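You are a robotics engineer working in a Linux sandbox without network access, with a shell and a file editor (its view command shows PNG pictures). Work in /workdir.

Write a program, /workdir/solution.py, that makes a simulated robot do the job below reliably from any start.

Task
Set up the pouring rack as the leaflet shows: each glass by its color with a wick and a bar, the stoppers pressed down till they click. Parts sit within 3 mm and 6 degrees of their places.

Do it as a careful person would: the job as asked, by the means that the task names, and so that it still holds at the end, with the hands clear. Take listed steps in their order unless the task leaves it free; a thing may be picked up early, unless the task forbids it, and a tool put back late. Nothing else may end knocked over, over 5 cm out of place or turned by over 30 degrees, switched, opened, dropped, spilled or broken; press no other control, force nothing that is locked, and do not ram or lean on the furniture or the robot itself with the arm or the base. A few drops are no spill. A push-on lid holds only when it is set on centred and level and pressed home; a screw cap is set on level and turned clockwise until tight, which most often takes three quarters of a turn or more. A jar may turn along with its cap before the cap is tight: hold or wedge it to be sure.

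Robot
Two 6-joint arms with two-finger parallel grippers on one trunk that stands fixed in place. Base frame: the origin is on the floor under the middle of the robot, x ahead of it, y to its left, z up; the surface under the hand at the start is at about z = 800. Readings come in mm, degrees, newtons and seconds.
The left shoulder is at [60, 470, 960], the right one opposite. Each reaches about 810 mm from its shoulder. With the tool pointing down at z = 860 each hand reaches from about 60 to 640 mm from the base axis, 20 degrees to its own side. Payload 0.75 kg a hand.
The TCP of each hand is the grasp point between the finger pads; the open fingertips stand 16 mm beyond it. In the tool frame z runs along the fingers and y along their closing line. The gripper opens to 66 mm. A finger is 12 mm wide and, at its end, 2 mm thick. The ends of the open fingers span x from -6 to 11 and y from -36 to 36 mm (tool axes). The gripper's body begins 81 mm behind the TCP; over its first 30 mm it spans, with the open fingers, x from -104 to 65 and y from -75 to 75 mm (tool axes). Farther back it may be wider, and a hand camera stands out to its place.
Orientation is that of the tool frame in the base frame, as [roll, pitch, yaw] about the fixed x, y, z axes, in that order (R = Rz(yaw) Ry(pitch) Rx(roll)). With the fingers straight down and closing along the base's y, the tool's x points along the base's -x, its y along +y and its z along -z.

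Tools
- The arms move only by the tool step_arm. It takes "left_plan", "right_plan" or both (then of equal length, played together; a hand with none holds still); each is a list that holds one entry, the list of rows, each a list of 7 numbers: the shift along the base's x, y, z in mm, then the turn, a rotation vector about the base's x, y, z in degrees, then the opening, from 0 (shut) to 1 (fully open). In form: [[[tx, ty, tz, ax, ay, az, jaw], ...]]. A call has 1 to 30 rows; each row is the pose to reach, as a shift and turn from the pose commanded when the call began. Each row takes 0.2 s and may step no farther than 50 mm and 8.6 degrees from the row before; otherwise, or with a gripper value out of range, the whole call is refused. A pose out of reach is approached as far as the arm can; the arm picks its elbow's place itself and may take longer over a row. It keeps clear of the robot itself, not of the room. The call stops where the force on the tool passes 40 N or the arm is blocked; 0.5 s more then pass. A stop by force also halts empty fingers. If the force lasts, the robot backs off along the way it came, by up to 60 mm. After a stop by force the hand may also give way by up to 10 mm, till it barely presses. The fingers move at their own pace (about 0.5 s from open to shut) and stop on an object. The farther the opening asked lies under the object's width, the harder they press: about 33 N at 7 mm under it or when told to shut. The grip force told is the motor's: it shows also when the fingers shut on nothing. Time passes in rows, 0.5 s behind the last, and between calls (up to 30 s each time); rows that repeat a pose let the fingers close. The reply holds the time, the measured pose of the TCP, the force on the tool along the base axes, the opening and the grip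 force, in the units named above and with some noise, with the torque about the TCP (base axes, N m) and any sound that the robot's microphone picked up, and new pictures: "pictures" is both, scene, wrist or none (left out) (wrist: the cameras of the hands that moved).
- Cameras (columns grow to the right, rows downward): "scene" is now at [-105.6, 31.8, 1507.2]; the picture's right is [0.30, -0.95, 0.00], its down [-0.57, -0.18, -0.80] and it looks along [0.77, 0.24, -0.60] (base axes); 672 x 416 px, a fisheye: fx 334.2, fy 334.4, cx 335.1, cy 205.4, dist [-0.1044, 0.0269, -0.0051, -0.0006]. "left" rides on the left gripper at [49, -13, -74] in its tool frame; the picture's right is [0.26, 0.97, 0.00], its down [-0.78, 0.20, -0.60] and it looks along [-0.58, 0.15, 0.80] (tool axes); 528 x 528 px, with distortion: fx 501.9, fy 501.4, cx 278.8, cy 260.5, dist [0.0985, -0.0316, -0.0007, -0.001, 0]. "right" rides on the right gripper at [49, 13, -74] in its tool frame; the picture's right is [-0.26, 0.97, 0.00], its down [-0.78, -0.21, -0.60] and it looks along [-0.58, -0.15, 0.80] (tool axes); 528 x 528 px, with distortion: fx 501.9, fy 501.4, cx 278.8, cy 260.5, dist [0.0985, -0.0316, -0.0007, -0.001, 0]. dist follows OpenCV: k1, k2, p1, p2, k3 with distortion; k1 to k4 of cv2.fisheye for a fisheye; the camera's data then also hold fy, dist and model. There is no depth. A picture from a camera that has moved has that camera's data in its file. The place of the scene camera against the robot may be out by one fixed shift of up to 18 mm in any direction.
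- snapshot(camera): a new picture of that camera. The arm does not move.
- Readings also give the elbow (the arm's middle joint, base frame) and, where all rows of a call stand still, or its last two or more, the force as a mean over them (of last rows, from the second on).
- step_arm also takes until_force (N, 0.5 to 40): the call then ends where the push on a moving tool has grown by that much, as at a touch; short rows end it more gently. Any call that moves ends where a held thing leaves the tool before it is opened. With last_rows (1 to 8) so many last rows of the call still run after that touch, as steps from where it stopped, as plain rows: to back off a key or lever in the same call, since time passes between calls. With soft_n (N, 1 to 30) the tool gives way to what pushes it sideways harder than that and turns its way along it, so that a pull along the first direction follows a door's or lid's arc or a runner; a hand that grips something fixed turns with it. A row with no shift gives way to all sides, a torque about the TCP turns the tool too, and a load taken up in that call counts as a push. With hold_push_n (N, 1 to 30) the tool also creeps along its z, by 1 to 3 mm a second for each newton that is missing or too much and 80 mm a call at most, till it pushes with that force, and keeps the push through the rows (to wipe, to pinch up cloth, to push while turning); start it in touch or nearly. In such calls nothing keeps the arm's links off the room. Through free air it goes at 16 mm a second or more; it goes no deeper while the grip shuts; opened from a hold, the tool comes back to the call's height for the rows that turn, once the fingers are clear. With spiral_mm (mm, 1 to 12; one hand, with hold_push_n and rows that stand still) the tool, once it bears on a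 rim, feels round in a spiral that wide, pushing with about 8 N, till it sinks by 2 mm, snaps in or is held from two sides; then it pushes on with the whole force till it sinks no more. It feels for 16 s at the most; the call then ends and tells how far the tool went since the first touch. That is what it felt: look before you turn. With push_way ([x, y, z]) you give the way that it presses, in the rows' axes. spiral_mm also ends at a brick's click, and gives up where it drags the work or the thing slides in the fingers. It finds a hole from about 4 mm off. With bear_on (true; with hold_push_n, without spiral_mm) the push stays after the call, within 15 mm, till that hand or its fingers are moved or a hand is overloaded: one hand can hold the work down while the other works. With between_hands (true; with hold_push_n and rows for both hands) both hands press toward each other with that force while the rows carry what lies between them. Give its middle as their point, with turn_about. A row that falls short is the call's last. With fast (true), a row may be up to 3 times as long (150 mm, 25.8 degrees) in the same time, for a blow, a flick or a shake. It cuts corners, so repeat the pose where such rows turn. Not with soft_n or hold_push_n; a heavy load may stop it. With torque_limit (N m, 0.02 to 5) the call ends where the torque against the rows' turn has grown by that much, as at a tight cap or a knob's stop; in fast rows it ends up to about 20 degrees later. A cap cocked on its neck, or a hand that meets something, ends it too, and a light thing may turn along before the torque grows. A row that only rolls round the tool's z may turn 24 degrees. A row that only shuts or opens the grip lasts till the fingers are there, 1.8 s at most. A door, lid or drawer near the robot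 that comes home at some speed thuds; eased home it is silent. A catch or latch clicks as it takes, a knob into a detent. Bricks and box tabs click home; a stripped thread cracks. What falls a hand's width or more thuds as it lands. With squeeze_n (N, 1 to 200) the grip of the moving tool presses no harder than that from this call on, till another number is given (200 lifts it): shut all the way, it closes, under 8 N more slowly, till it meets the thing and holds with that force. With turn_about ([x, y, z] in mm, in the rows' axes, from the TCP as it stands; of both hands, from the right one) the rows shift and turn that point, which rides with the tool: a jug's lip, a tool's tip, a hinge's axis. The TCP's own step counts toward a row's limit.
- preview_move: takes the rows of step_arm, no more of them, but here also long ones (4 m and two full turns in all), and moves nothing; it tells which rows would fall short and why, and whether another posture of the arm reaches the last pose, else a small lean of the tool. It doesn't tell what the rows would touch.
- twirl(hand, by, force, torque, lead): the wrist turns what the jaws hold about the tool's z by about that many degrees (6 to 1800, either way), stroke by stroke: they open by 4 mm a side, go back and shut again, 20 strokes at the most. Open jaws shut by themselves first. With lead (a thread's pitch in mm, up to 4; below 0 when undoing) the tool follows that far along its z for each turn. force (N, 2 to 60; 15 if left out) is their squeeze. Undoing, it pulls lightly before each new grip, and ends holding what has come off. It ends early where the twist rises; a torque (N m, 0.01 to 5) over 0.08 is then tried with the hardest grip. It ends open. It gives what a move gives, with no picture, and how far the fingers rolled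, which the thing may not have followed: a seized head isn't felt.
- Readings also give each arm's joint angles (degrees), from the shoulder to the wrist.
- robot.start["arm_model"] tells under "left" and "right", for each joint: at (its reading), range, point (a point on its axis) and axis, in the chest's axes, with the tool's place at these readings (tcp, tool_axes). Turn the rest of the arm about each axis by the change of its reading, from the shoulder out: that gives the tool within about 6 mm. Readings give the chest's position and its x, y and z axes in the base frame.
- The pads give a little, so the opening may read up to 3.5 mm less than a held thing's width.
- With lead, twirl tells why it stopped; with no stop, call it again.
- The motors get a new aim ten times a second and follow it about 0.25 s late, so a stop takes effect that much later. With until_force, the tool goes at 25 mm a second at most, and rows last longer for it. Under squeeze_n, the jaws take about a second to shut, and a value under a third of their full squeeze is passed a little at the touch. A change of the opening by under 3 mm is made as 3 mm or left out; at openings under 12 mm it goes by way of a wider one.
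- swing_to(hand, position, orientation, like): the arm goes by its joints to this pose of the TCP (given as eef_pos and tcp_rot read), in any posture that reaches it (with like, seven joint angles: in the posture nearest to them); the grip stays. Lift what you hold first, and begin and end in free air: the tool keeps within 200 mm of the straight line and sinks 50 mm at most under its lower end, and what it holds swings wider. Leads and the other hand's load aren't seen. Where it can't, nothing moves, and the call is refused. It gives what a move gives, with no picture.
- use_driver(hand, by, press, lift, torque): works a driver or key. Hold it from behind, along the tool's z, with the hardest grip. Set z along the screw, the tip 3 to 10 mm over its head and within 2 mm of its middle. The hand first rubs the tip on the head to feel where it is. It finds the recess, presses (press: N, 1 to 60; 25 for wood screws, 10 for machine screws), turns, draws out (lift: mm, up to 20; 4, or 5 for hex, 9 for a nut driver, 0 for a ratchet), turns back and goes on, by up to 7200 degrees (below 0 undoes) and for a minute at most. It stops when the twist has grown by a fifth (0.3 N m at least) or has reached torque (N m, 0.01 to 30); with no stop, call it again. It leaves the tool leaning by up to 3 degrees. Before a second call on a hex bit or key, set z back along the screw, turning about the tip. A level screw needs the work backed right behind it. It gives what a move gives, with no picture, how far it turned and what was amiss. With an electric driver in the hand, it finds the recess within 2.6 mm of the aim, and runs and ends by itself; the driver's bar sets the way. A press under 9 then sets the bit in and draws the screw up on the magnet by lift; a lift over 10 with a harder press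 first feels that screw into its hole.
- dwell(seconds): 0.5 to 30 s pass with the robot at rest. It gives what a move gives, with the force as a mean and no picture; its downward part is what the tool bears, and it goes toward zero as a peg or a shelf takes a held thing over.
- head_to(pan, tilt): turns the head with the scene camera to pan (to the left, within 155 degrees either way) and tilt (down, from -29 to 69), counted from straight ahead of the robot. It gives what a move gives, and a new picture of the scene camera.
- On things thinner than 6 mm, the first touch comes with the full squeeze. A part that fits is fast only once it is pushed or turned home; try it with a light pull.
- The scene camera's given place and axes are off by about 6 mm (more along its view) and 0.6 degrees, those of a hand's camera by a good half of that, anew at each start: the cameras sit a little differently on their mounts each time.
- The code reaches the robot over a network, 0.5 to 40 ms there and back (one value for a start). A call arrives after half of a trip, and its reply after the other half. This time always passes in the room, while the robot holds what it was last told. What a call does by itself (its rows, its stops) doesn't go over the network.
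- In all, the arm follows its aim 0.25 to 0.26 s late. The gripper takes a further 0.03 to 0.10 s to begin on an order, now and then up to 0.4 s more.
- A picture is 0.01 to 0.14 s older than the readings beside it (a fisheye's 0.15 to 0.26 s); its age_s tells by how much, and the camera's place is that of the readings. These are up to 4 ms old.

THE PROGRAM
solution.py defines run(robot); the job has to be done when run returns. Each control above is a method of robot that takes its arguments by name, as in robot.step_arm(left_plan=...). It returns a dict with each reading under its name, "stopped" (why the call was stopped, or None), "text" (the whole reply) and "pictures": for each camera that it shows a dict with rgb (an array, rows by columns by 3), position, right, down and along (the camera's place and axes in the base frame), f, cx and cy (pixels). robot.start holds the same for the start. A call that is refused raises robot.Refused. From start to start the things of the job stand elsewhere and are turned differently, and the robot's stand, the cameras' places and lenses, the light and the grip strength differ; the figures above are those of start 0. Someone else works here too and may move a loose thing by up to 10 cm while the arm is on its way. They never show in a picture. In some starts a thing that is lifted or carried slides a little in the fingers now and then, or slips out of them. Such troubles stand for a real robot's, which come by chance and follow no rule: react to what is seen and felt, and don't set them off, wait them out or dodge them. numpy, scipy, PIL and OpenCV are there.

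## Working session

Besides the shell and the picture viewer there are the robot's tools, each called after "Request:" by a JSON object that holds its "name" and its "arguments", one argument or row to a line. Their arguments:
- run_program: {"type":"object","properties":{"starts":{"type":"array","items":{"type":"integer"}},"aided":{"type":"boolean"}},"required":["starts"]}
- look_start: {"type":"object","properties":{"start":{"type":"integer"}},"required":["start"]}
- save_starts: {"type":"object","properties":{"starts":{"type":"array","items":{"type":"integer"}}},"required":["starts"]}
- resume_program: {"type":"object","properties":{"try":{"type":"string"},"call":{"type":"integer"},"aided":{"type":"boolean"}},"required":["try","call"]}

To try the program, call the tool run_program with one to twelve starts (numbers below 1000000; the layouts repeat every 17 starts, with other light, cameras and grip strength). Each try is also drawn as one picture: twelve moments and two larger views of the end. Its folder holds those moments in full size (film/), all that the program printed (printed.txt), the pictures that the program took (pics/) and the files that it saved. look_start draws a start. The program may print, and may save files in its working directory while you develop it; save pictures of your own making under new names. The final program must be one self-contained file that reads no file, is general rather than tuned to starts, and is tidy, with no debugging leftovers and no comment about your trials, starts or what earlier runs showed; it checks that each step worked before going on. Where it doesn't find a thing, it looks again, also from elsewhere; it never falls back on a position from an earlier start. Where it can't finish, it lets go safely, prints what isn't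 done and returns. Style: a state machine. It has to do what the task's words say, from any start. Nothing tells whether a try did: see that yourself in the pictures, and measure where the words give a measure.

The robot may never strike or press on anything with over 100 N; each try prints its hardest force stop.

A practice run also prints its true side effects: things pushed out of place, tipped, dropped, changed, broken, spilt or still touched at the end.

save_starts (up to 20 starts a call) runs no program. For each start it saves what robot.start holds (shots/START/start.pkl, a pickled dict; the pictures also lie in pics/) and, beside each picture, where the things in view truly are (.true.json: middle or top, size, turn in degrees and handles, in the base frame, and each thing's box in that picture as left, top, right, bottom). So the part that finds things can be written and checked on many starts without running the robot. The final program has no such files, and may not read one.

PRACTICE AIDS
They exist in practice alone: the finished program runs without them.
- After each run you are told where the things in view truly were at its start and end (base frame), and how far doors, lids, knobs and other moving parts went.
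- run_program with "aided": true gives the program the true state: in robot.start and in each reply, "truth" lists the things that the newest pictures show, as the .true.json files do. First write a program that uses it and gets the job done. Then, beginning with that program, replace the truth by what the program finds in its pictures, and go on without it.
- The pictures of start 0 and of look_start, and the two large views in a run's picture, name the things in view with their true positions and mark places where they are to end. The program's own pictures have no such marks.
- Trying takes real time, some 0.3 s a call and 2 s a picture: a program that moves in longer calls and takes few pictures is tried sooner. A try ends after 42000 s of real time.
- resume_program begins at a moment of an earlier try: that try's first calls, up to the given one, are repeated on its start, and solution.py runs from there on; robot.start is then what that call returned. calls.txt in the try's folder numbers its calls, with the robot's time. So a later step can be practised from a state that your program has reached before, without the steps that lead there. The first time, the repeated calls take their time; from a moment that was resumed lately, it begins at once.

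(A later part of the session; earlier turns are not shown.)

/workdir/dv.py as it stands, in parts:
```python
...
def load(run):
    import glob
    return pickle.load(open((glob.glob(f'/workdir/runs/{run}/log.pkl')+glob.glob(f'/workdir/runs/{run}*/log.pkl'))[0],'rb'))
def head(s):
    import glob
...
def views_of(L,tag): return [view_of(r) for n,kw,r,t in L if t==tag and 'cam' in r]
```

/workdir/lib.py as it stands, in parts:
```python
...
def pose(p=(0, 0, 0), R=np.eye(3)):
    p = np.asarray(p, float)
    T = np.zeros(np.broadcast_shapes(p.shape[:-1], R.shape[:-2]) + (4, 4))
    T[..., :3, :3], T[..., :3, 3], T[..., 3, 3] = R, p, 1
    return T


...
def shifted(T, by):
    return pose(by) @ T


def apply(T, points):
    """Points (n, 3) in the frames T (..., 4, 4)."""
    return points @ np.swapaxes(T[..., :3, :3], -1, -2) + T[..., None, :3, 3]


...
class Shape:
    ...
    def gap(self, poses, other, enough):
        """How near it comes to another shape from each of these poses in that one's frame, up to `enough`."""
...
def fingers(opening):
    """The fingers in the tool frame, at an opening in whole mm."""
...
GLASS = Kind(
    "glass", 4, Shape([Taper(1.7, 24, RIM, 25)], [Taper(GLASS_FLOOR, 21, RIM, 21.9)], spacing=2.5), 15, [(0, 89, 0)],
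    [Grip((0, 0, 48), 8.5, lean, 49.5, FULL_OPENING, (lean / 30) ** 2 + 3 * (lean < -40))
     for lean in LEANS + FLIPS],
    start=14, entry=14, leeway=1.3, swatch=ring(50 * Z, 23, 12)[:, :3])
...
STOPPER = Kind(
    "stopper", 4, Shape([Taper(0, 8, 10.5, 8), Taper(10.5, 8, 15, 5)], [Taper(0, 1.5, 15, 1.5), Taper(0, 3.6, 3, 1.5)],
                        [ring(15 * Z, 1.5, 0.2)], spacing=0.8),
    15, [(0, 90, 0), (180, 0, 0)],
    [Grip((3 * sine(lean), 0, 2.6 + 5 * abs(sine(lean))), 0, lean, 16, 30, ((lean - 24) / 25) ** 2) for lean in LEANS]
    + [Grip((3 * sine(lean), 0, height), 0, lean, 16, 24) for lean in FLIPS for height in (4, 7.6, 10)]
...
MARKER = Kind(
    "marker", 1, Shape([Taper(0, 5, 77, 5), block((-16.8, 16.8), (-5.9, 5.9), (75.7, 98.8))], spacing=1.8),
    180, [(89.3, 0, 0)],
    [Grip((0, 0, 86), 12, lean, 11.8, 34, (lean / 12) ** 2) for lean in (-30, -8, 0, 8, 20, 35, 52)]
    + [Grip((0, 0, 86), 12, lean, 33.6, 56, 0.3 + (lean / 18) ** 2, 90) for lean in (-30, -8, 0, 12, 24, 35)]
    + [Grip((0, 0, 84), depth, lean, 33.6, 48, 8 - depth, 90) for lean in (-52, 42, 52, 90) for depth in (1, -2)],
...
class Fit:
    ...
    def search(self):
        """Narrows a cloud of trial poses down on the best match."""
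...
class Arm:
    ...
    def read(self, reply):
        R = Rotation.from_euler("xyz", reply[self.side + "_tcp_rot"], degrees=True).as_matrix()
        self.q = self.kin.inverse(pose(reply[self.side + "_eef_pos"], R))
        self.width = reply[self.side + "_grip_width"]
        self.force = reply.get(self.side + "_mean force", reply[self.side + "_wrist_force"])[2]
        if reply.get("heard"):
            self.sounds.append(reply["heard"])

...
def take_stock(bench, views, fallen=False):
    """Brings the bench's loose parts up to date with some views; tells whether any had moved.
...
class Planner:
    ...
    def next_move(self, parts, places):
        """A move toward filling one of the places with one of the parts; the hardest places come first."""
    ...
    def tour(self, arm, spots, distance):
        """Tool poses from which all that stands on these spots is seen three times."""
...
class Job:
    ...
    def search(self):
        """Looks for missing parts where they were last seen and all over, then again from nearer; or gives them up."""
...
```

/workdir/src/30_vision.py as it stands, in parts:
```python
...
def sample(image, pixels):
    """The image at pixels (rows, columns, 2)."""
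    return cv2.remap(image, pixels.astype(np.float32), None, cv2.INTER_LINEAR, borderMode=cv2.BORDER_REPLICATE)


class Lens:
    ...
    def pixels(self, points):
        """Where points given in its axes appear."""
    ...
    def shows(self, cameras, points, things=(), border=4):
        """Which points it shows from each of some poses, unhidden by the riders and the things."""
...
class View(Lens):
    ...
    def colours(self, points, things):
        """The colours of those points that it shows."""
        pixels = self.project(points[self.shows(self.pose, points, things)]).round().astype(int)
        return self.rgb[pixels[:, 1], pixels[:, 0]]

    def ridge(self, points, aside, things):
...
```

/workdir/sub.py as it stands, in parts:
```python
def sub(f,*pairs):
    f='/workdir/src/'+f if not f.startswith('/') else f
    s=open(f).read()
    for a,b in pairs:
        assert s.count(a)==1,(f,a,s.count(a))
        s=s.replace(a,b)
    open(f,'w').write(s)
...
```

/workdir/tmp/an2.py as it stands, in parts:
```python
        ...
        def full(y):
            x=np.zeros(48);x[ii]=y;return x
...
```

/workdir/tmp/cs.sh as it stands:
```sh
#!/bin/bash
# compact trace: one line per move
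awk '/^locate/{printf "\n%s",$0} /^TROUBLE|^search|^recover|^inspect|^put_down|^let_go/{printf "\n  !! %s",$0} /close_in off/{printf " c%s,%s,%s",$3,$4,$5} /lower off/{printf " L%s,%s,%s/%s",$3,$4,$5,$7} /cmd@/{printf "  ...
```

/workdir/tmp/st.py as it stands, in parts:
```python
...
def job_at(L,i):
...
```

View /workdir/tmp/a.png

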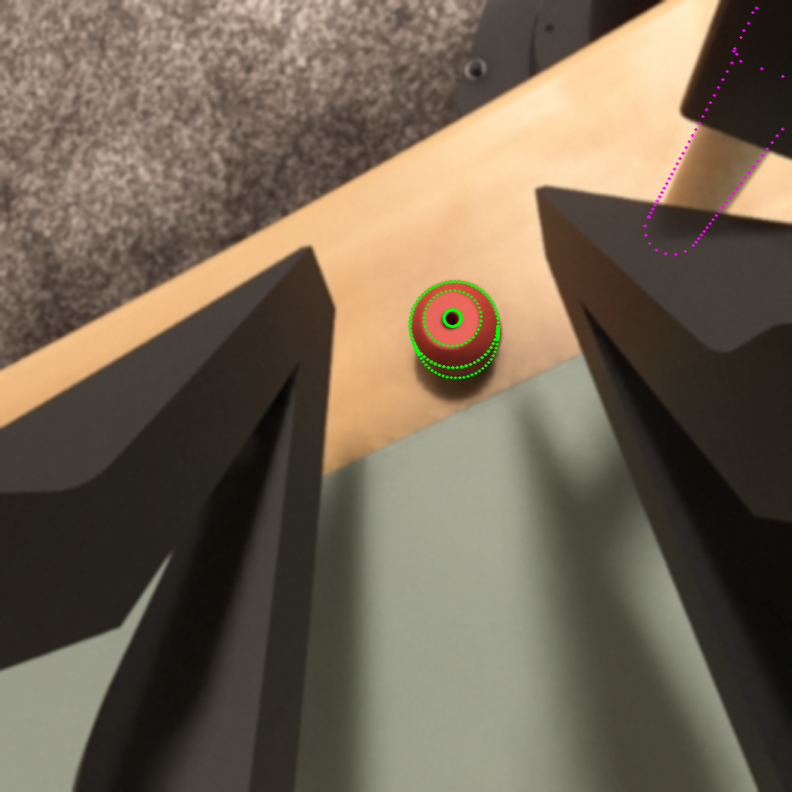

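```bash
cd /workdir && export OMP_NUM_THREADS=1 OPENBLAS_NUM_THREADS=1; cat >> tmp/c28.py <<'E'
print('full opening',[(dz,fingers(66).gap((inv(mk)@shifted(tool,-dz*Z))[None],MARKER.shape,50).round(1)) for dz in (-15,-10,-5,0,5,10)])
E
python3 tmp/c28.py | tail -1; cat tmp/fe.py; ls runs/022_start25/pics | grep png | head -8;  ls runs/022_start25/pics | grep -c png; python3 - <<'E'
from dv import *
L=load('022_start25'); print(sum(len(r.get('pictures',{})) for n,k,r,t in L[1:]), [k for k in L[-1][2]])
E
```

```text
full opening [(-15, array([1.9])), (-10, array([2.5])), (-5, array([3.7])), (0, array([6.3])), (5, array([8.3])), (10, array([8.3]))]
"""fe.py RUNS: last true lateral errors against the rack (and the glass)"""
from st import *
tot={}
for run in sys.argv[1:]:
    L=load(run); last={}; rack=None
    for n,kw,r,t in L:
        for x in r.get('truth',[]):
            if x['name']=='pouring rack': rack=x
        if rack is None: continue
        T=upright(rack['centre'],rack['yaw'])
        for x in r.get('truth',[]):
            k=x['name'].split()[-1]
            if k not in KIND: continue
            p=apply(inv(T),np.array([x['centre']]))[0]; s=tuple(np.sign(p[:2])*48*(k!='marker'))
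            if norm(p[:2]-s)<12: last[k,s]=(p[:2]-s,p[2]+14,x['tilt'],wrap(x['yaw']-rack['yaw'],180))
    out=run[-2:]+' '
    for k in ('glass','wick','bar','stopper','marker'):
        e=[(norm(v[0]),norm(v[0]-last.get(('glass',s),v)[0]),v) for (kk,s),v in last.items() if kk==k]
        tot.setdefault(k,[]).extend(x[:2] for x in e)
        out+=f' {k[0]}:'+','.join('%.1f'%a+('/%.1f'%b if k in('bar','stopper') else '')+(f'y{v[3]:.0f}' if k in('bar','marker') and abs(v[3])>2 else '')+(f't{v[2]}' if v[2]>2 else '') for a,b,v in e)
    print(out)
print({k:np.sqrt(np.mean(np.square(v),0)).round(2).tolist() for k,v in tot.items() if v})
000_left.png
000_right.png
000_scene.png
004_scene.png
007_right.png
009_right.png
012_right.png
014_right.png
219
216 ['stopped', 'text', 'clock', 'left_eef_pos', 'left_tcp_rot', 'left_wrist_force', 'left_mean force', 'left_wrist_torque', 'left_grip_width', 'left_grasp_force', 'left_joint angles', 'left_elbow', 'right_eef_pos', 'right_tcp_rot', 'right_wrist_force', 'right_mean force', 'right_wrist_torque', 'right_grip_width', 'right_grasp_force', 'right_joint angles', 'right_elbow', "right joints allow a turn about the tool's z of", 'chest position', 'chest axes', 'head pan, tilt', 'truth', 'pictures', 'tool', 'side', 'bench', 'cal']
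```

```bash
cd /workdir/tmp && export OMP_NUM_THREADS=1 OPENBLAS_NUM_THREADS=1; python3 fe.py $(ls ../runs | grep -E '^02[12]' | while read d; do [ -f ../runs/$d/log.pkl ] && echo $d; done); cat sim.py | head -60
```

```text
19  g:2.0,1.2,0.2,0.8 w:1.8,0.2,1.2,0.9 b:0.9/1.4,1.8/1.0,0.2/1.4,1.2/1.4 s:1.8/1.0,0.9/1.4,0.2/1.4,1.2/1.4 m:0.0
20  g:0.7,0.8,0.7,0.7 w:0.7,0.7,0.8,0.8 b:0.8/0.0,0.7/1.4,1.6/1.0,0.8/1.0 s:0.7/1.4,0.8/1.0,0.7/0.0,0.8/0.0 m:1.4
22  g:1.0,0.0,1.0,1.0 w:1.4,0.0,1.0,1.0 b:2.0/1.0,1.0/1.4,2.0/1.0,1.0/1.0 s:1.4/1.0,1.0/0.0,0.0/0.0,1.0/0.0 m:1.0
24  g:0.8,1.4,1.4,1.6 w:1.2,1.2,1.4,2.5 b:3.1/1.4,1.4/0.0,0.9/1.4,0.2/1.4 s:1.2/1.0,1.2/1.0,3.1/1.4,1.4/0.0 m:0.0
25  g:1.0,0.8,1.9,0.5 w:0.8,1.0,0.5,1.4 b:0.5/0.0,0.8/1.0,1.4/1.0,0.5/1.0 s:1.0/1.0,1.7/1.4,1.9/1.4,0.5/1.4 m:2.0
26  g:0.7,0.8,0.6,0.8 w:0.8,1.7,0.6,0.6 b:0.6/0.0,0.8/1.0,1.5/2.2,1.7/1.0 s:0.7/0.0,0.6/0.0,1.7/1.0,0.6/1.4 m:1.0
27  g:0.9,1.3,1.5,0.6 w:0.9,1.3,1.7,1.6 b:0.9/1.4,0.9/1.0,0.6/0.0,1.3/1.0 s:1.3/0.0,0.9/1.0,1.7/1.0,1.6/1.0 m:0.0
28  g:1.6,0.7,0.7,1.5 w:1.5,0.8,0.6,1.6 b:0.6/1.0,1.6/1.0,1.5/1.0,2.5/1.4 s:1.6/1.0,0.6/1.0,0.8/1.0 m:
29  g:0.5,1.9,0.5,1.4 w:1.0,1.3,1.5,0.7 b:2.7/1.0,0.5/0.0,0.8/1.0,2.1/1.0 s:1.5/1.4,0.7/1.0,1.3/1.0,0.7/1.0 m:0.0
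31  g:0.9,0.5,0.5,0.5 w:0.5,0.9,1.3,0.5 b:1.3/1.4,1.5/1.4,0.9/1.0,0.5/0.0 s:0.9/1.0,1.3/1.0,0.5/1.0,0.5/0.0 m:1.0
32  g:0.0,1.4,1.0,1.4 w:0.0,1.4,2.2,1.0 b:1.0/1.0,2.2/1.0,1.0/1.0,2.0/1.0 s:1.0/1.0,0.0/0.0,1.4/0.0,2.2/1.4 m:1.0
33  g:1.0,1.0,0.0,0.0 w:1.0,1.0,1.0,0.0 b:1.0/0.0,1.0/1.0,1.0/1.0,0.0/1.0 s:1.0/1.0,1.0/1.4,1.0/0.0,0.0/0.0 m:
25  g:0.5,0.8,1.3,0.7 w:0.5,1.4,1.0,2.4 b:0.5/0.0,1.4/1.4,1.0/1.0,1.4/1.0 s:0.5/0.0,2.4/1.4,1.4/1.4,1.0/1.0 m:1.0
47  g:0.7,0.7,1.5,0.5 w:1.0,3.8t13,3.6t3,2.4 b:2.4/1.4y-3,1.8/2.0,4.5/4.1y-7,6.0/6.7y-66 s:4.9/4.5t3,3.4/2.2,6.3/5.8t46,1.0/1.0 m:
{'glass': [1.02, 0.0], 'wick': [1.37, 1.22], 'bar': [1.68, 1.51], 'stopper': [1.66, 1.41], 'marker': [1.0, 0.0]}
"""offline planner test from the truth"""
import sys; sys.path.insert(0,'/workdir')
from dv import *
class Fake:
    def __init__(s,start): s.start=start
def truth(s):
    L=head(s); T={}
    for n,kw,r,tag in L:
        for t in r.get('truth',[]): T[(t['name'],tuple(np.round(np.array(t['centre'])/3)))]=t
    return list(T.values())
def parts_of(tr):
    out=[]
    for t in tr:
        k=KIND.get(t['name'].split()[-1])
        if not k: continue
        p=Part(k,None); R=about(Z,t['yaw'])
        if t['tilt']>45: R=R@about(Y,90)
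        elif k is GLASS and t['tilt']>5: R=about(X,-t['tilt'])
        p.pose=pose(t['centre'],R)@pose(-k.shape.centre*[0,0,1])
        if k is GLASS: p.seat=t['name'].split()[0]
        if k is BAR and t['tilt']>3: p.pose[2,3]=808
        if t['tilt']==0: p.pose[2,3]=t['foot_top_z'][0]
        if k is STOPPER and t['tilt']>45: p.pose[2,3]=round((t['centre'][2])/8)*8
        out.append(p)
    return out
def bench_of(s):
    L=head(s); tr=truth(s); b=Bench()
    t=[t for t in tr if t['name']=='pouring rack'][0]; b.rack=upright([*t['centre'][:2],800],t['yaw']+90)
    p=L[3][2]['pictures']['scene']; v=View(p,camera_pose(p)); f=find_rack(v,(400,-40),240,range(0,360,4)); v.pose[:3,3]+=b.rack[:3,3]-f.pose[:3,3]
    fs=[find_mat(v,b.rack[:2,3]+[0,sd*300]) for sd in(1,-1)]; b.mats=[upright([*f.pose[:2,3],800],heading(f.pose[:3,0])) for f in fs]; b.info=[(f.pose[:2,3].round().tolist(),round(f.matched,2)) for f in fs]
    b.leaflet=b.mats[1]@pose([130,28,0]); b.parts=parts_of(tr); b.written_off=b.missing()
    return b,[Arm(Fake(L[0][2]),sd) for sd in('left','right')]
if __name__=='__main__':
  for s in map(int,sys.argv[1].split(',')):
    b,arms=bench_of(s); P=Planner(b,arms); o=f'{s}: n={len(b.parts)} '; t0=time.time()
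    for step in leaflet_steps():
        for _ in range(12):
            places=[p for p in step if not p.part]; parts=[p for p in b.parts if p.kind is step[0].kind and not p.place]
            if not places or not parts: break
            m=P.next_move(parts,places)
            if not m: o+=f' FAIL[{[(str(p),p.centre.round().tolist()) for p in parts]}]'; break
            lean=round(np.degrees(np.arcsin(np.clip(m.grip.pose[2,0],-1,1))))
            c=P.source(m.part)[arms.index(m.arm),:,m.part.kind.grips.index(m.grip)].min()
            c2=P.table(m.part,m.to)[arms.index(m.arm),:,m.part.kind.grips.index(m.grip)].min()
            o+=f" {m.part.kind.name[0]}{m.arm.side[0].upper()}{lean}>{m.place.seat[:2] if m.place and m.place.seat else m.to[:2,3].round().astype(int).tolist()}({c:.0f},{c2:.0f})"
            m.part.pose=m.to
            if m.place: m.place.part=m.part; m.part.place=m.place
        o+=' |'
    print(o,'%.0fs'%(time.time()-t0),flush=True)
```

```bash
cd /workdir && cat > tmp/acc.py <<'E'
"""acc.py RUNDIRS: residual at the end of lowering against the error that verify sees"""
import sys,re,numpy as np
np.set_printoptions(suppress=True,precision=2,linewidth=200)
rows={}
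num=lambda s:np.array(list(map(float,s.split())))
for d in sys.argv[1:]:
    try: T=open(d+'/trace.txt').read().split('\n')
    except FileNotFoundError: continue
    kind=low=None; ver=False
    for l in T:
        if l.startswith('locate'): kind=[k for k in('glass','wick','bar','stopper','marker') if k in l][0]; low=None; ver=False
        if 'lower off' in l: low=num(re.search(r'\[(.*?)\]',l)[1])
        if l.startswith('verify'): ver=True
        if ver and 'fit '+str(kind) in l and low is not None:
            v=num(re.search(r'\[(.*?)\]',l)[1]); rows.setdefault(kind,[]).append(np.r_[-low,v]); ver=False
for k,r in rows.items():
    r=np.array(r); a,v=r[:,:2],r[:,3:5]; n=lambda x:np.linalg.norm(x,axis=1)
    print(k,len(r),'arm rms %.2f max %.1f'%(np.sqrt((n(a)**2).mean()),n(a).max()),'verify rms %.2f max %.1f'%(np.sqrt((n(v)**2).mean()),n(v).max()),'diff rms %.2f'%np.sqrt((n(a-v)**2).mean()),'z mean/sd/max',np.array([r[:,5].mean(),r[:,5].std(),r[:,5].max()]),'rot rms',np.sqrt((r[:,6:]**2).mean(0)),'rot max',abs(r[:,6:]).max(0))
E
python3 tmp/acc.py runs/021_* runs/022_start25; bash tmp/cs.sh runs/022_start25
```

```text
glass 52 arm rms 0.74 max 1.3 verify rms 0.78 max 1.7 diff rms 0.44 z mean/sd/max [-0.06  0.23  0.4 ] rot rms [0.15 0.16 0.  ] rot max [0.5 0.6 0. ]
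wick 52 arm rms 1.00 max 2.5 verify rms 0.65 max 1.3 diff rms 0.90 z mean/sd/max [-0.24  0.7   2.1 ] rot rms [0.25 0.25 0.  ] rot max [0.9 0.7 0. ]
bar 53 arm rms 1.02 max 2.1 verify rms 1.04 max 2.3 diff rms 0.47 z mean/sd/max [-0.11  0.63  1.6 ] rot rms [0.76 1.5  0.41] rot max [2.5 3.3 1.1]
stopper 51 arm rms 1.10 max 2.5 verify rms 0.85 max 1.4 diff rms 1.05 z mean/sd/max [0.88 0.46 2.  ] rot rms [0.38 0.55 0.  ] rot max [1.2 1.9 0. ]
marker 11 arm rms 1.07 max 2.0 verify rms 0.63 max 1.3 diff rms 1.22 z mean/sd/max [-0.55  0.61  0.3 ] rot rms [0.86 0.51 0.36] rot max [1.8 1.5 0.9]

@115 pink glass left lean 12 to glass c0.1,-0.1,-0.1 c0.8,-0.3,1.6 L-0.1,-0.1,-0.2/1.9 V0.96/0.96:0.4,0.0,0.3,0.2,-0.0,-0.0
@150 teal glass left lean 35 tilt 20.0 to glass c-0.1,-0.6,0.1 c0.2,-0.1,-0.6 L-0.6,-0.8,-0.4/-0.3 V0.89/0.76:0.4,0.5,-0.1,-0.2,0.3,0.0
@187 purple glass left lean 24 to glass c-0.4,-1.0,0.6 c0.4,-0.9,1.9 L-1.1,-0.4,0.1/0.4 V0.94/0.90:1.1,0.3,-0.3,0.1,-0.0,-0.0
@220 yellow glass left lean 0 to glass c-0.8,-0.8,-0.1 c0.2,0.2,-0.7 L0.0,-0.1,-0.1/0.1 V0.91/0.87:0.2,0.0,-0.1,-0.0,-0.1,-0.0
@253 wick left lean 12 to wick c0.0,-0.3,0.6 c1.0,-1.0,-1.3 L-0.1,0.6,-1.3/1.6 V0.86/0.81:-0.3,-0.7,-0.3,0.1,-0.1,-0.0
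@288 wick left lean 52 to  290. -180.  808. c0.3,1.1,0.1 c-0.2,0.5,-0.4 L-0.2,0.3,-1.0/0.2
@317 wick right lean 0 to wick
@323 wick right lean 0 to wick
@327 wick right lean 0 to wick c-0.2,0.1,0.4 c-0.1,0.1,-0.2 L-0.1,0.2,0.5/3.0 V0.69/0.69:-0.2,-0.2,1.0,0.1,0.1,-0.0
@361 wick left lean 0 to wick c0.7,0.5,0.1 c0.9,0.3,0.3 L0.1,1.3,-1.2/3.2 V0.80/0.68:0.5,0.1,-0.1,-0.0,0.2,0.0
@396 wick left lean 24 to wick c-0.1,0.7,-0.2 c0.3,-0.3,2.1 L-0.8,0.5,-1.3/0.1 V0.75/0.75:0.1,0.1,-1.3,0.1,0.1,0.0
@431 bar right lean 24 to bar c0.3,-0.1,0.4 c-0.7,0.1,0.5 L-1.2,0.2,-0.6/0.2 c0.5,0.5,1.9 L0.2,-0.5,-0.4/1.0 V0.86/0.86:0.1,0.5,0.1,-0.3,-0.2,-0.1
@477 bar right lean 12 to bar c-0.4,0.0,-0.3 c0.3,-0.1,-0.4 L0.8,-0.4,-0.2/0.5 c0.1,0.4,0.1 L-0.8,-0.2,-0.1/0.4 V0.83/0.81:0.8,-0.3,0.2,0.2,-2.6,0.0
@523 bar right lean 12 tilt 2.0 to bar c-0.2,-0.6,1.0 c1.0,-0.9,-0.0 L0.1,0.1,-0.8/0.5 c-1.0,0.2,0.4 L0.7,0.1,-0.4/0.8 V0.78/0.77:-0.6,0.1,-1.4,0.2,-2.0,-0.1
@563 bar right lean 12 to bar c-0.3,-0.5,0.4 c-1.5,-0.5,0.1 L0.3,0.4,0.2/-0.4 c-0.6,-1.2,-0.4 L0.1,-0.6,-0.8/1.8 V0.91/0.88:-0.2,0.1,0.6,0.6,0.0,0.5
@607 stopper right lean 24 to stopper c0.5,0.4,0.6 c-0.5,0.4,0.0 L-1.0,0.1,-0.8/0.1 c0.8,0.4,0.0 L0.5,-0.1,-1.8/1.1 snap21.73 V0.72/0.67:-0.8,0.2,0.4,-0.1,-0.4,-0.0
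@658 stopper right lean 24 to stopper c-0.4,-0.1,-0.7 c0.1,0.4,0.4 L0.8,-0.7,0.5/0.1 c0.1,0.5,-0.0 L-0.7,-0.6,-2.6/2.1 snap15.61 V0.69/0.59:0.5,0.7,0.9,0.2,0.6,-0.0
@704 stopper right lean 24 to stopper c0.6,-0.4,0.4 c1.1,0.5,1.2 L0.6,-0.5,0.3/0.6 c-0.6,0.3,0.3 L-0.9,-0.7,-1.3/2.8 snap14.49 V0.85/0.78:0.6,0.7,1.3,0.1,-0.2,-0.0
@751 stopper right lean 24 to stopper c-0.5,0.5,0.0 c0.1,0.2,0.4 L0.4,-0.1,-0.6/0.3 c-0.7,0.8,-0.2 L-1.5,-0.1,-1.8/1.3 snap14.53 V0.83/0.75:0.7,0.7,1.5,-0.0,0.3,0.0
@797 marker right lean 0 to marker c0.0,0.4,-0.1 c-0.0,0.1,-0.5 c0.6,1.4,0.0 c0.1,0.3,0.9 L-1.1,-1.4,-9.1/8.5 spiral5.9 V0.88/0.87:0.4,-0.1,-1.4,0.3,0.1,0.3
```

```bash
cd /workdir/tmp && export OMP_NUM_THREADS=1 OPENBLAS_NUM_THREADS=1; cat > mvd.py <<'E'
"""mvd.py RUNS: repeated locates (things found moved), and the rack's true motion"""
from st import *
for run in sys.argv[1:]:
    L=load(run); rack=[x for n,kw,r,t in L for x in r.get('truth',[]) if x['name']=='pouring rack']
    d=norm(np.subtract(rack[-1]['centre'],rack[0]['centre']))
    T=[l.split()[0]+' '+' '.join(l.split()[1:3]) for l in open(f'/workdir/runs/{run}/trace.txt') if l[0]!=' ']
    rep=[T[i] for i in range(len(T)-1) if T[i].startswith(('locate','pick')) and T[i+1].startswith(('choose'))]
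    print(run,'rack %.0f'%d,rep,[t for t in T if t.startswith('search')])
E
python3 mvd.py $(ls ../runs | grep -E '^0(18|19|2[12])' | while read d; do [ -f ../runs/$d/log.pkl ] && [ -f ../runs/$d/trace.txt ] && echo $d; done | grep -v start47) | cut -c1-260
```

```text
018_start0 rack 0 [] []
018_start1 rack 0 [] []
018_start2 rack 0 [] []
019_start1 rack 0 ['locate@176 yellow glass'] ['search@182 ']
019_start13 rack 0 [] ['search@690 ']
019_start2 rack 0 [] []
019_start4 rack 0 ['locate@523 bar right'] ['search@529 ']
019_start6 rack 0 [] []
019_start7 rack 0 [] ['search@461 ', 'search@551 ', 'search@765 ']
021_start19 rack 0 [] ['search@119 ']
021_start20 rack 0 [] []
021_start22 rack 0 ['locate@246 wick left', 'pick@713 ', 'pick@825 ', 'pick@845 '] ['search@250 ', 'search@716 ', 'search@828 ', 'search@848 ']
021_start24 rack 1 ['locate@99 purple glass'] []
021_start25 rack 1 ['locate@840 marker right'] ['search@845 ']
021_start26 rack 0 ['locate@306 wick left', 'pick@452 '] ['search@313 ', 'search@455 ']
021_start27 rack 0 ['locate@644 stopper right'] ['search@649 ']
021_start28 rack 0 [] ['search@99 ']
021_start29 rack 1 ['locate@770 stopper right', 'locate@789 stopper right', 'locate@803 stopper right'] ['search@794 ', 'search@986 ']
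021_start31 rack 1 ['pick@787 '] ['search@790 ']
021_start32 rack 0 ['locate@763 stopper right'] []
021_start33 rack 0 [] []
022_start25 rack 0 ['locate@317 wick right', 'locate@323 wick right'] []
```

```bash
cd /workdir && cp -r src tmp/src_022 && grep -n "\.rgb\|\.shade\|\.light" src/* dv.py tmp/b1.py | cut -c1-170; cat tmp/b1.py; cat sub.py; cat > tmp/mem.py <<'E'
import resource
def rss(t): print(t,resource.getrusage(0).ru_maxrss//1024,'MB')
rss('py')
from st import *
rss('import')
L=load(sys.argv[1])
for n,kw,r,t in L:
    for p in r.get('pictures',{}).values():
        if t not in('','survey'): p.pop('rgb',0)
rss('log')
i=max(i for i,x in enumerate(L) if x[3]=='survey'); J=job_at(L,i); rss('job')
J.arms[0].picture=L[0][2]['pictures']['left']
import tracemalloc; tracemalloc.start()
def peak(t): print(t,tracemalloc.get_traced_memory()[1]>>20,'MB peak'); tracemalloc.reset_peak()
J.planner.tour(J.arms[0],apply(J.bench.mats[0], np.mgrid[-160:161:40, -220:221:40, 4:5].reshape(3, -1).T),300); peak('tour')
for k,st in ((GLASS,0),(STOPPER,3)):
    J.planner.next_move([p for p in J.bench.parts if p.kind is k],J.steps[st]); peak('next')
V=views_of(L,'survey'); peak('views'); J.bench.parts=[]; take_stock(J.bench,V); peak('stock')
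E
cd tmp; OMP_NUM_THREADS=1 OPENBLAS_NUM_THREADS=1 python3 mem.py 022_start25
```

```text
src/30_vision.py:56:        self.rgb = cv2.GaussianBlur(picture["rgb"].astype(np.float32), (0, 0), 0.7)
src/30_vision.py:57:        self.shade = np.log(self.rgb + 25)
src/30_vision.py:58:        self.light = cv2.GaussianBlur(self.rgb.mean(-1), (0, 0), 5) + 25
src/30_vision.py:59:        self.grain = max(float(np.median(norm(self.shade[2:] - self.shade[:-2], axis=-1))), 0.015)
src/30_vision.py:71:        return self.rgb[pixels[:, 1], pixels[:, 0]]
src/30_vision.py:78:        left, middle, right = (self.shade[tuple(np.clip(self.project(points + side * across), 0, self.size - 1)
src/30_vision.py:90:        steps = [sample(self.rgb, grid + (aside * along + across)[:, None])
src/30_vision.py:91:                 - sample(self.rgb, grid + (aside * along - across)[:, None]) for aside in (-2, 0, 2)]
src/30_vision.py:93:        noise = 3 * self.grain * sample(self.light, pixels[:, None])
src/30_vision.py:174:        flat = sample(view.shade, pixels)
src/55_find.py:13:    red, green, _ = np.moveaxis(sample(view.shade, view.project(ground)), -1, 0)
dv.py:13:    im=np.clip(view.rgb,0,255).astype(np.uint8); o=np.zeros(2)
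"""b1.py RUNS: survey benchmark; merits of true and false candidates"""
from st import *
import lib,io
from multiprocessing import Pool
np.set_printoptions(precision=0)
def scene(run):
    L=load(run); i=max(i for i,x in enumerate(L) if x[3]=='survey'); B=L[i][2]['bench']
    b=Bench(); b.rack,b.mats,b.leaflet=B['rack'],B['mats'],B['leaflet']
    views=views_of(L,'survey'); truth=[]; rack=[x for x in L[0][2]['truth'] if x['name']=='pouring rack'][0]
    G=b.rack@inv(upright([*rack['centre'][:2],800],rack['yaw']+round((heading(b.rack[:3,0])-rack['yaw'])/90)*90))
    for n,kw,r,t in L[:i+1]:
        if t=='survey':
            for x in r.get('truth',[]):
                k=x['name'].split()[-1]
                if k in KIND:
                    c=apply(G,np.array([x['centre']]))[0]
                    if not any(kk==k and norm(c-cc)<6 for kk,cc,_ in truth): truth.append((k,c,x['tilt']))
    b.dots={s:np.ones(3) for s in SEATS}
    return b,views,truth
def one(run):
    b,views,truth=scene(run); cand=[]; _bf=lib.best_fit
    def bf(bench,kind,T,seen,things):
        T,sure=_bf(bench,kind,T,seen,things); cand.append((kind,T,sure,len(seen))); return T,sure
    lib.best_fit=bf; t=time.process_time(); take_stock(b,views); lib.best_fit=_bf
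    def true(kind,T): return [x for x in truth if x[0]==kind.name and norm((x[1]-apply(T,kind.shape.centre[None])[0])[:2])<12]
    out=f'{run[2:]} {len(views)}v {time.process_time()-t:.0f}s'
    for kind in KINDS:
        got=[(p,[c for c in cand if c[1] is p.pose][0]) for p in b.parts if p.kind is kind]
        good=[c[2] for p,c in got if true(kind,p.pose)]; bad=[c[2] for c in cand if c[0] is kind and not true(kind,c[1])]
        out+=f' | {kind.name[0]} {min(good,default=0):.2f} {max(bad,default=0):.2f}'
        for p,c in got:
            if not true(kind,p.pose): out+=f' FALSE{p.centre}t{tilt(p.pose):.0f}v{c[3]}'
            elif kind is STOPPER and abs(tilt(p.pose)-true(kind,p.pose)[0][2])>30: out+=f' TILT{tilt(p.pose):.0f}'
        if len(good)<kind.count: out+=f' MISS{kind.count-len(good)}'
    return out
if __name__=='__main__':
    with Pool(2) as P:
        for o in P.imap(one,sys.argv[1:]): print(o,flush=True)
def sub(f,*pairs):
    f='/workdir/src/'+f if not f.startswith('/') else f
    s=open(f).read()
    for a,b in pairs:
        assert s.count(a)==1,(f,a,s.count(a))
        s=s.replace(a,b)
    open(f,'w').write(s)
def between(f,a,b,new):
    f='/workdir/src/'+f if not f.startswith('/') else f
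    s=open(f).read(); i=s.index(a); j=s.index(b,i) if b else len(s)
    open(f,'w').write(s[:i]+new+s[j:])
py 10 MB
import 96 MB
log 291 MB
job 291 MB
tour 51 MB peak
next 10 MB peak
next 10 MB peak
views 209 MB peakTraceback (most recent call last):
  File "/workdir/tmp/mem.py", line 18, in <module>
    V=views_of(L,'survey'); peak('views'); J.bench.parts=[]; take_stock(J.bench,V); peak('stock')
                                                             ~~~~~~~~~~^^^^^^^^^^^
  File "/workdir/lib.py", line 1122, in take_stock
    ([glass.colour for glass in glasses], [bench.dots[seat] for seat in seats]))
                                           ~~~~~~~~~~^^^^^^
KeyError: 'teal'
```

```bash
cd /workdir
python3 - <<'E'
from sub import *
sub('30_vision.py',
('''        self.rgb = cv2.GaussianBlur(picture["rgb"].astype(np.float32), (0, 0), 0.7)
        self.shade = np.log(self.rgb + 25)
        self.light = cv2.GaussianBlur(self.rgb.mean(-1), (0, 0), 5) + 25
        self.grain = max(float(np.median(norm(self.shade[2:] - self.shade[:-2], axis=-1))), 0.015)

    def project(self, points):
        return self.pixels((points - self.pose[:3, 3]) @ self.pose[:3, :3])
''','''        self.image = cv2.GaussianBlur(picture["rgb"].astype(np.uint16) * 256, (0, 0), 0.7)
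        self.light = cv2.GaussianBlur(cv2.transform(picture["rgb"], np.full((1, 3), 1 / 3)), (0, 0), 5)
        shade = np.log(self.image[:, ::3] / 256 + 25)
        self.grain = max(float(np.median(norm(shade[2:] - shade[:-2], axis=-1))), 0.015)

    def project(self, points):
        return self.pixels((points - self.pose[:3, 3]) @ self.pose[:3, :3])

    def rgb(self, pixels):
        return sample(self.image, pixels) / 256

    def shade(self, pixels):
        return np.log(self.rgb(pixels) + 25)
'''),
('''    """The image at pixels (rows, columns, 2)."""
    return cv2.remap(image, pixels.astype(np.float32), None, cv2.INTER_LINEAR, borderMode=cv2.BORDER_REPLICATE)
''','''    """The image at a list or a grid of pixels."""
    grid = pixels.astype(np.float32)[:, None] if pixels.ndim == 2 else pixels.astype(np.float32)
    values = cv2.remap(image, grid, None, cv2.INTER_LINEAR, borderMode=cv2.BORDER_REPLICATE) if grid.size else []
    return np.reshape(values, pixels.shape[:-1] + image.shape[2:]).astype(np.float32)
'''),
('''        pixels = self.project(points[self.shows(self.pose, points, things)]).round().astype(int)
        return self.rgb[pixels[:, 1], pixels[:, 0]]
''','''        return self.rgb(self.project(points[self.shows(self.pose, points, things)]))
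'''),
('''        left, middle, right = (self.shade[tuple(np.clip(self.project(points + side * across), 0, self.size - 1)
                                                .round().astype(int).T[::-1])] for side in (-1, 0, 1))
''','''        left, middle, right = (self.shade(self.project(points + side * across)) for side in (-1, 0, 1))
'''),
('''        steps = [sample(self.rgb, grid + (aside * along + across)[:, None])
                 - sample(self.rgb, grid + (aside * along - across)[:, None]) for aside in (-2, 0, 2)]
''','''        steps = [self.rgb(grid + (aside * along + across)[:, None])
                 - self.rgb(grid + (aside * along - across)[:, None]) for aside in (-2, 0, 2)]
'''),
('noise = 3 * self.grain * sample(self.light, pixels[:, None])','noise = 3 * self.grain * (sample(self.light, pixels)[:, None] + 25)'),
('flat = sample(view.shade, pixels)','flat = view.shade(pixels)'))
sub('55_find.py',('sample(view.shade, view.project(ground))','view.shade(view.project(ground))'))
sub('/workdir/dv.py',('np.clip(view.rgb,0,255).astype(np.uint8)','(view.image>>8).astype(np.uint8)'),
('''    return pickle.load(open((glob.glob(f'/workdir/runs/{run}/log.pkl')+glob.glob(f'/workdir/runs/{run}*/log.pkl'))[0],'rb'))
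''','''    f=(glob.glob(f'/workdir/runs/{run}/log.pkl')+glob.glob(f'/workdir/runs/{run}*/log.pkl'))[0]; L=pickle.load(open(f,'rb'))
    for n,kw,r,t in L[1:]:
        for k,p in r.get('pictures',{}).items():
            if 'jpg' in p: r['pictures'][k]=Lazy(p,f)
    return L
class Lazy(dict):
    def __init__(s,p,f): dict.__init__(s,p); s.f=f
    def __missing__(s,k):
        assert k=='rgb'
        import glob,json,os
        d=os.path.dirname(s.f)
        if d not in INDEX: INDEX[d]=[(json.load(open(j)),j[:-4]+'png') for j in glob.glob(d+'/pics/*.json') if 'true' not in j]
        return cv2.imread([f for j,f in INDEX[d] if j['position']==list(s['position']) and j.get('age_s')==s.get('age_s')][0])[...,::-1].copy()
INDEX={}
'''))
E
python3 - <<'E'
import pickle
L=pickle.load(open('/workdir/runs/022_start25/log.pkl','rb')); p=[r for n,k,r,t in L if n=='snapshot'][0]['pictures']['right']; print({k:(v if k!='rgb' else (v.dtype,v.flags['C_CONTIGUOUS'])) for k,v in p.items()})
import cv2; print((cv2.imread('/workdir/runs/022_start25/pics/007_right.png')[...,::-1]==p['rgb']).all()); print(open('/workdir/runs/022_start25/pics/007_right.json').read())
E
```

```text
{'position': array([ 367.9, -238.5, 1036. ]), 'right': array([-0.9643,  0.2497,  0.088 ]), 'down': array([0.2115, 0.5264, 0.8236]), 'along': array([ 0.1594,  0.8127, -0.5603]), 'f': 501.9, 'cx': 278.8, 'cy': 260.5, 'fy': 501.4, 'dist': array([ 0.0985, -0.0316, -0.0007, -0.001 ,  0.    ]), 'model': 'radial', 'age_s': 0.037, 'rgb': (dtype('uint8'), True)}
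True
{"position": [367.9, -238.5, 1036.0], "right": [-0.9643, 0.2497, 0.088], "down": [0.2115, 0.5264, 0.8236], "along": [0.1594, 0.8127, -0.5603], "f": 501.9, "cx": 278.8, "cy": 260.5, "fy": 501.4, "dist": [0.0985, -0.0316, -0.0007, -0.001, 0], "model": "radial", "age_s": 0.037}
```

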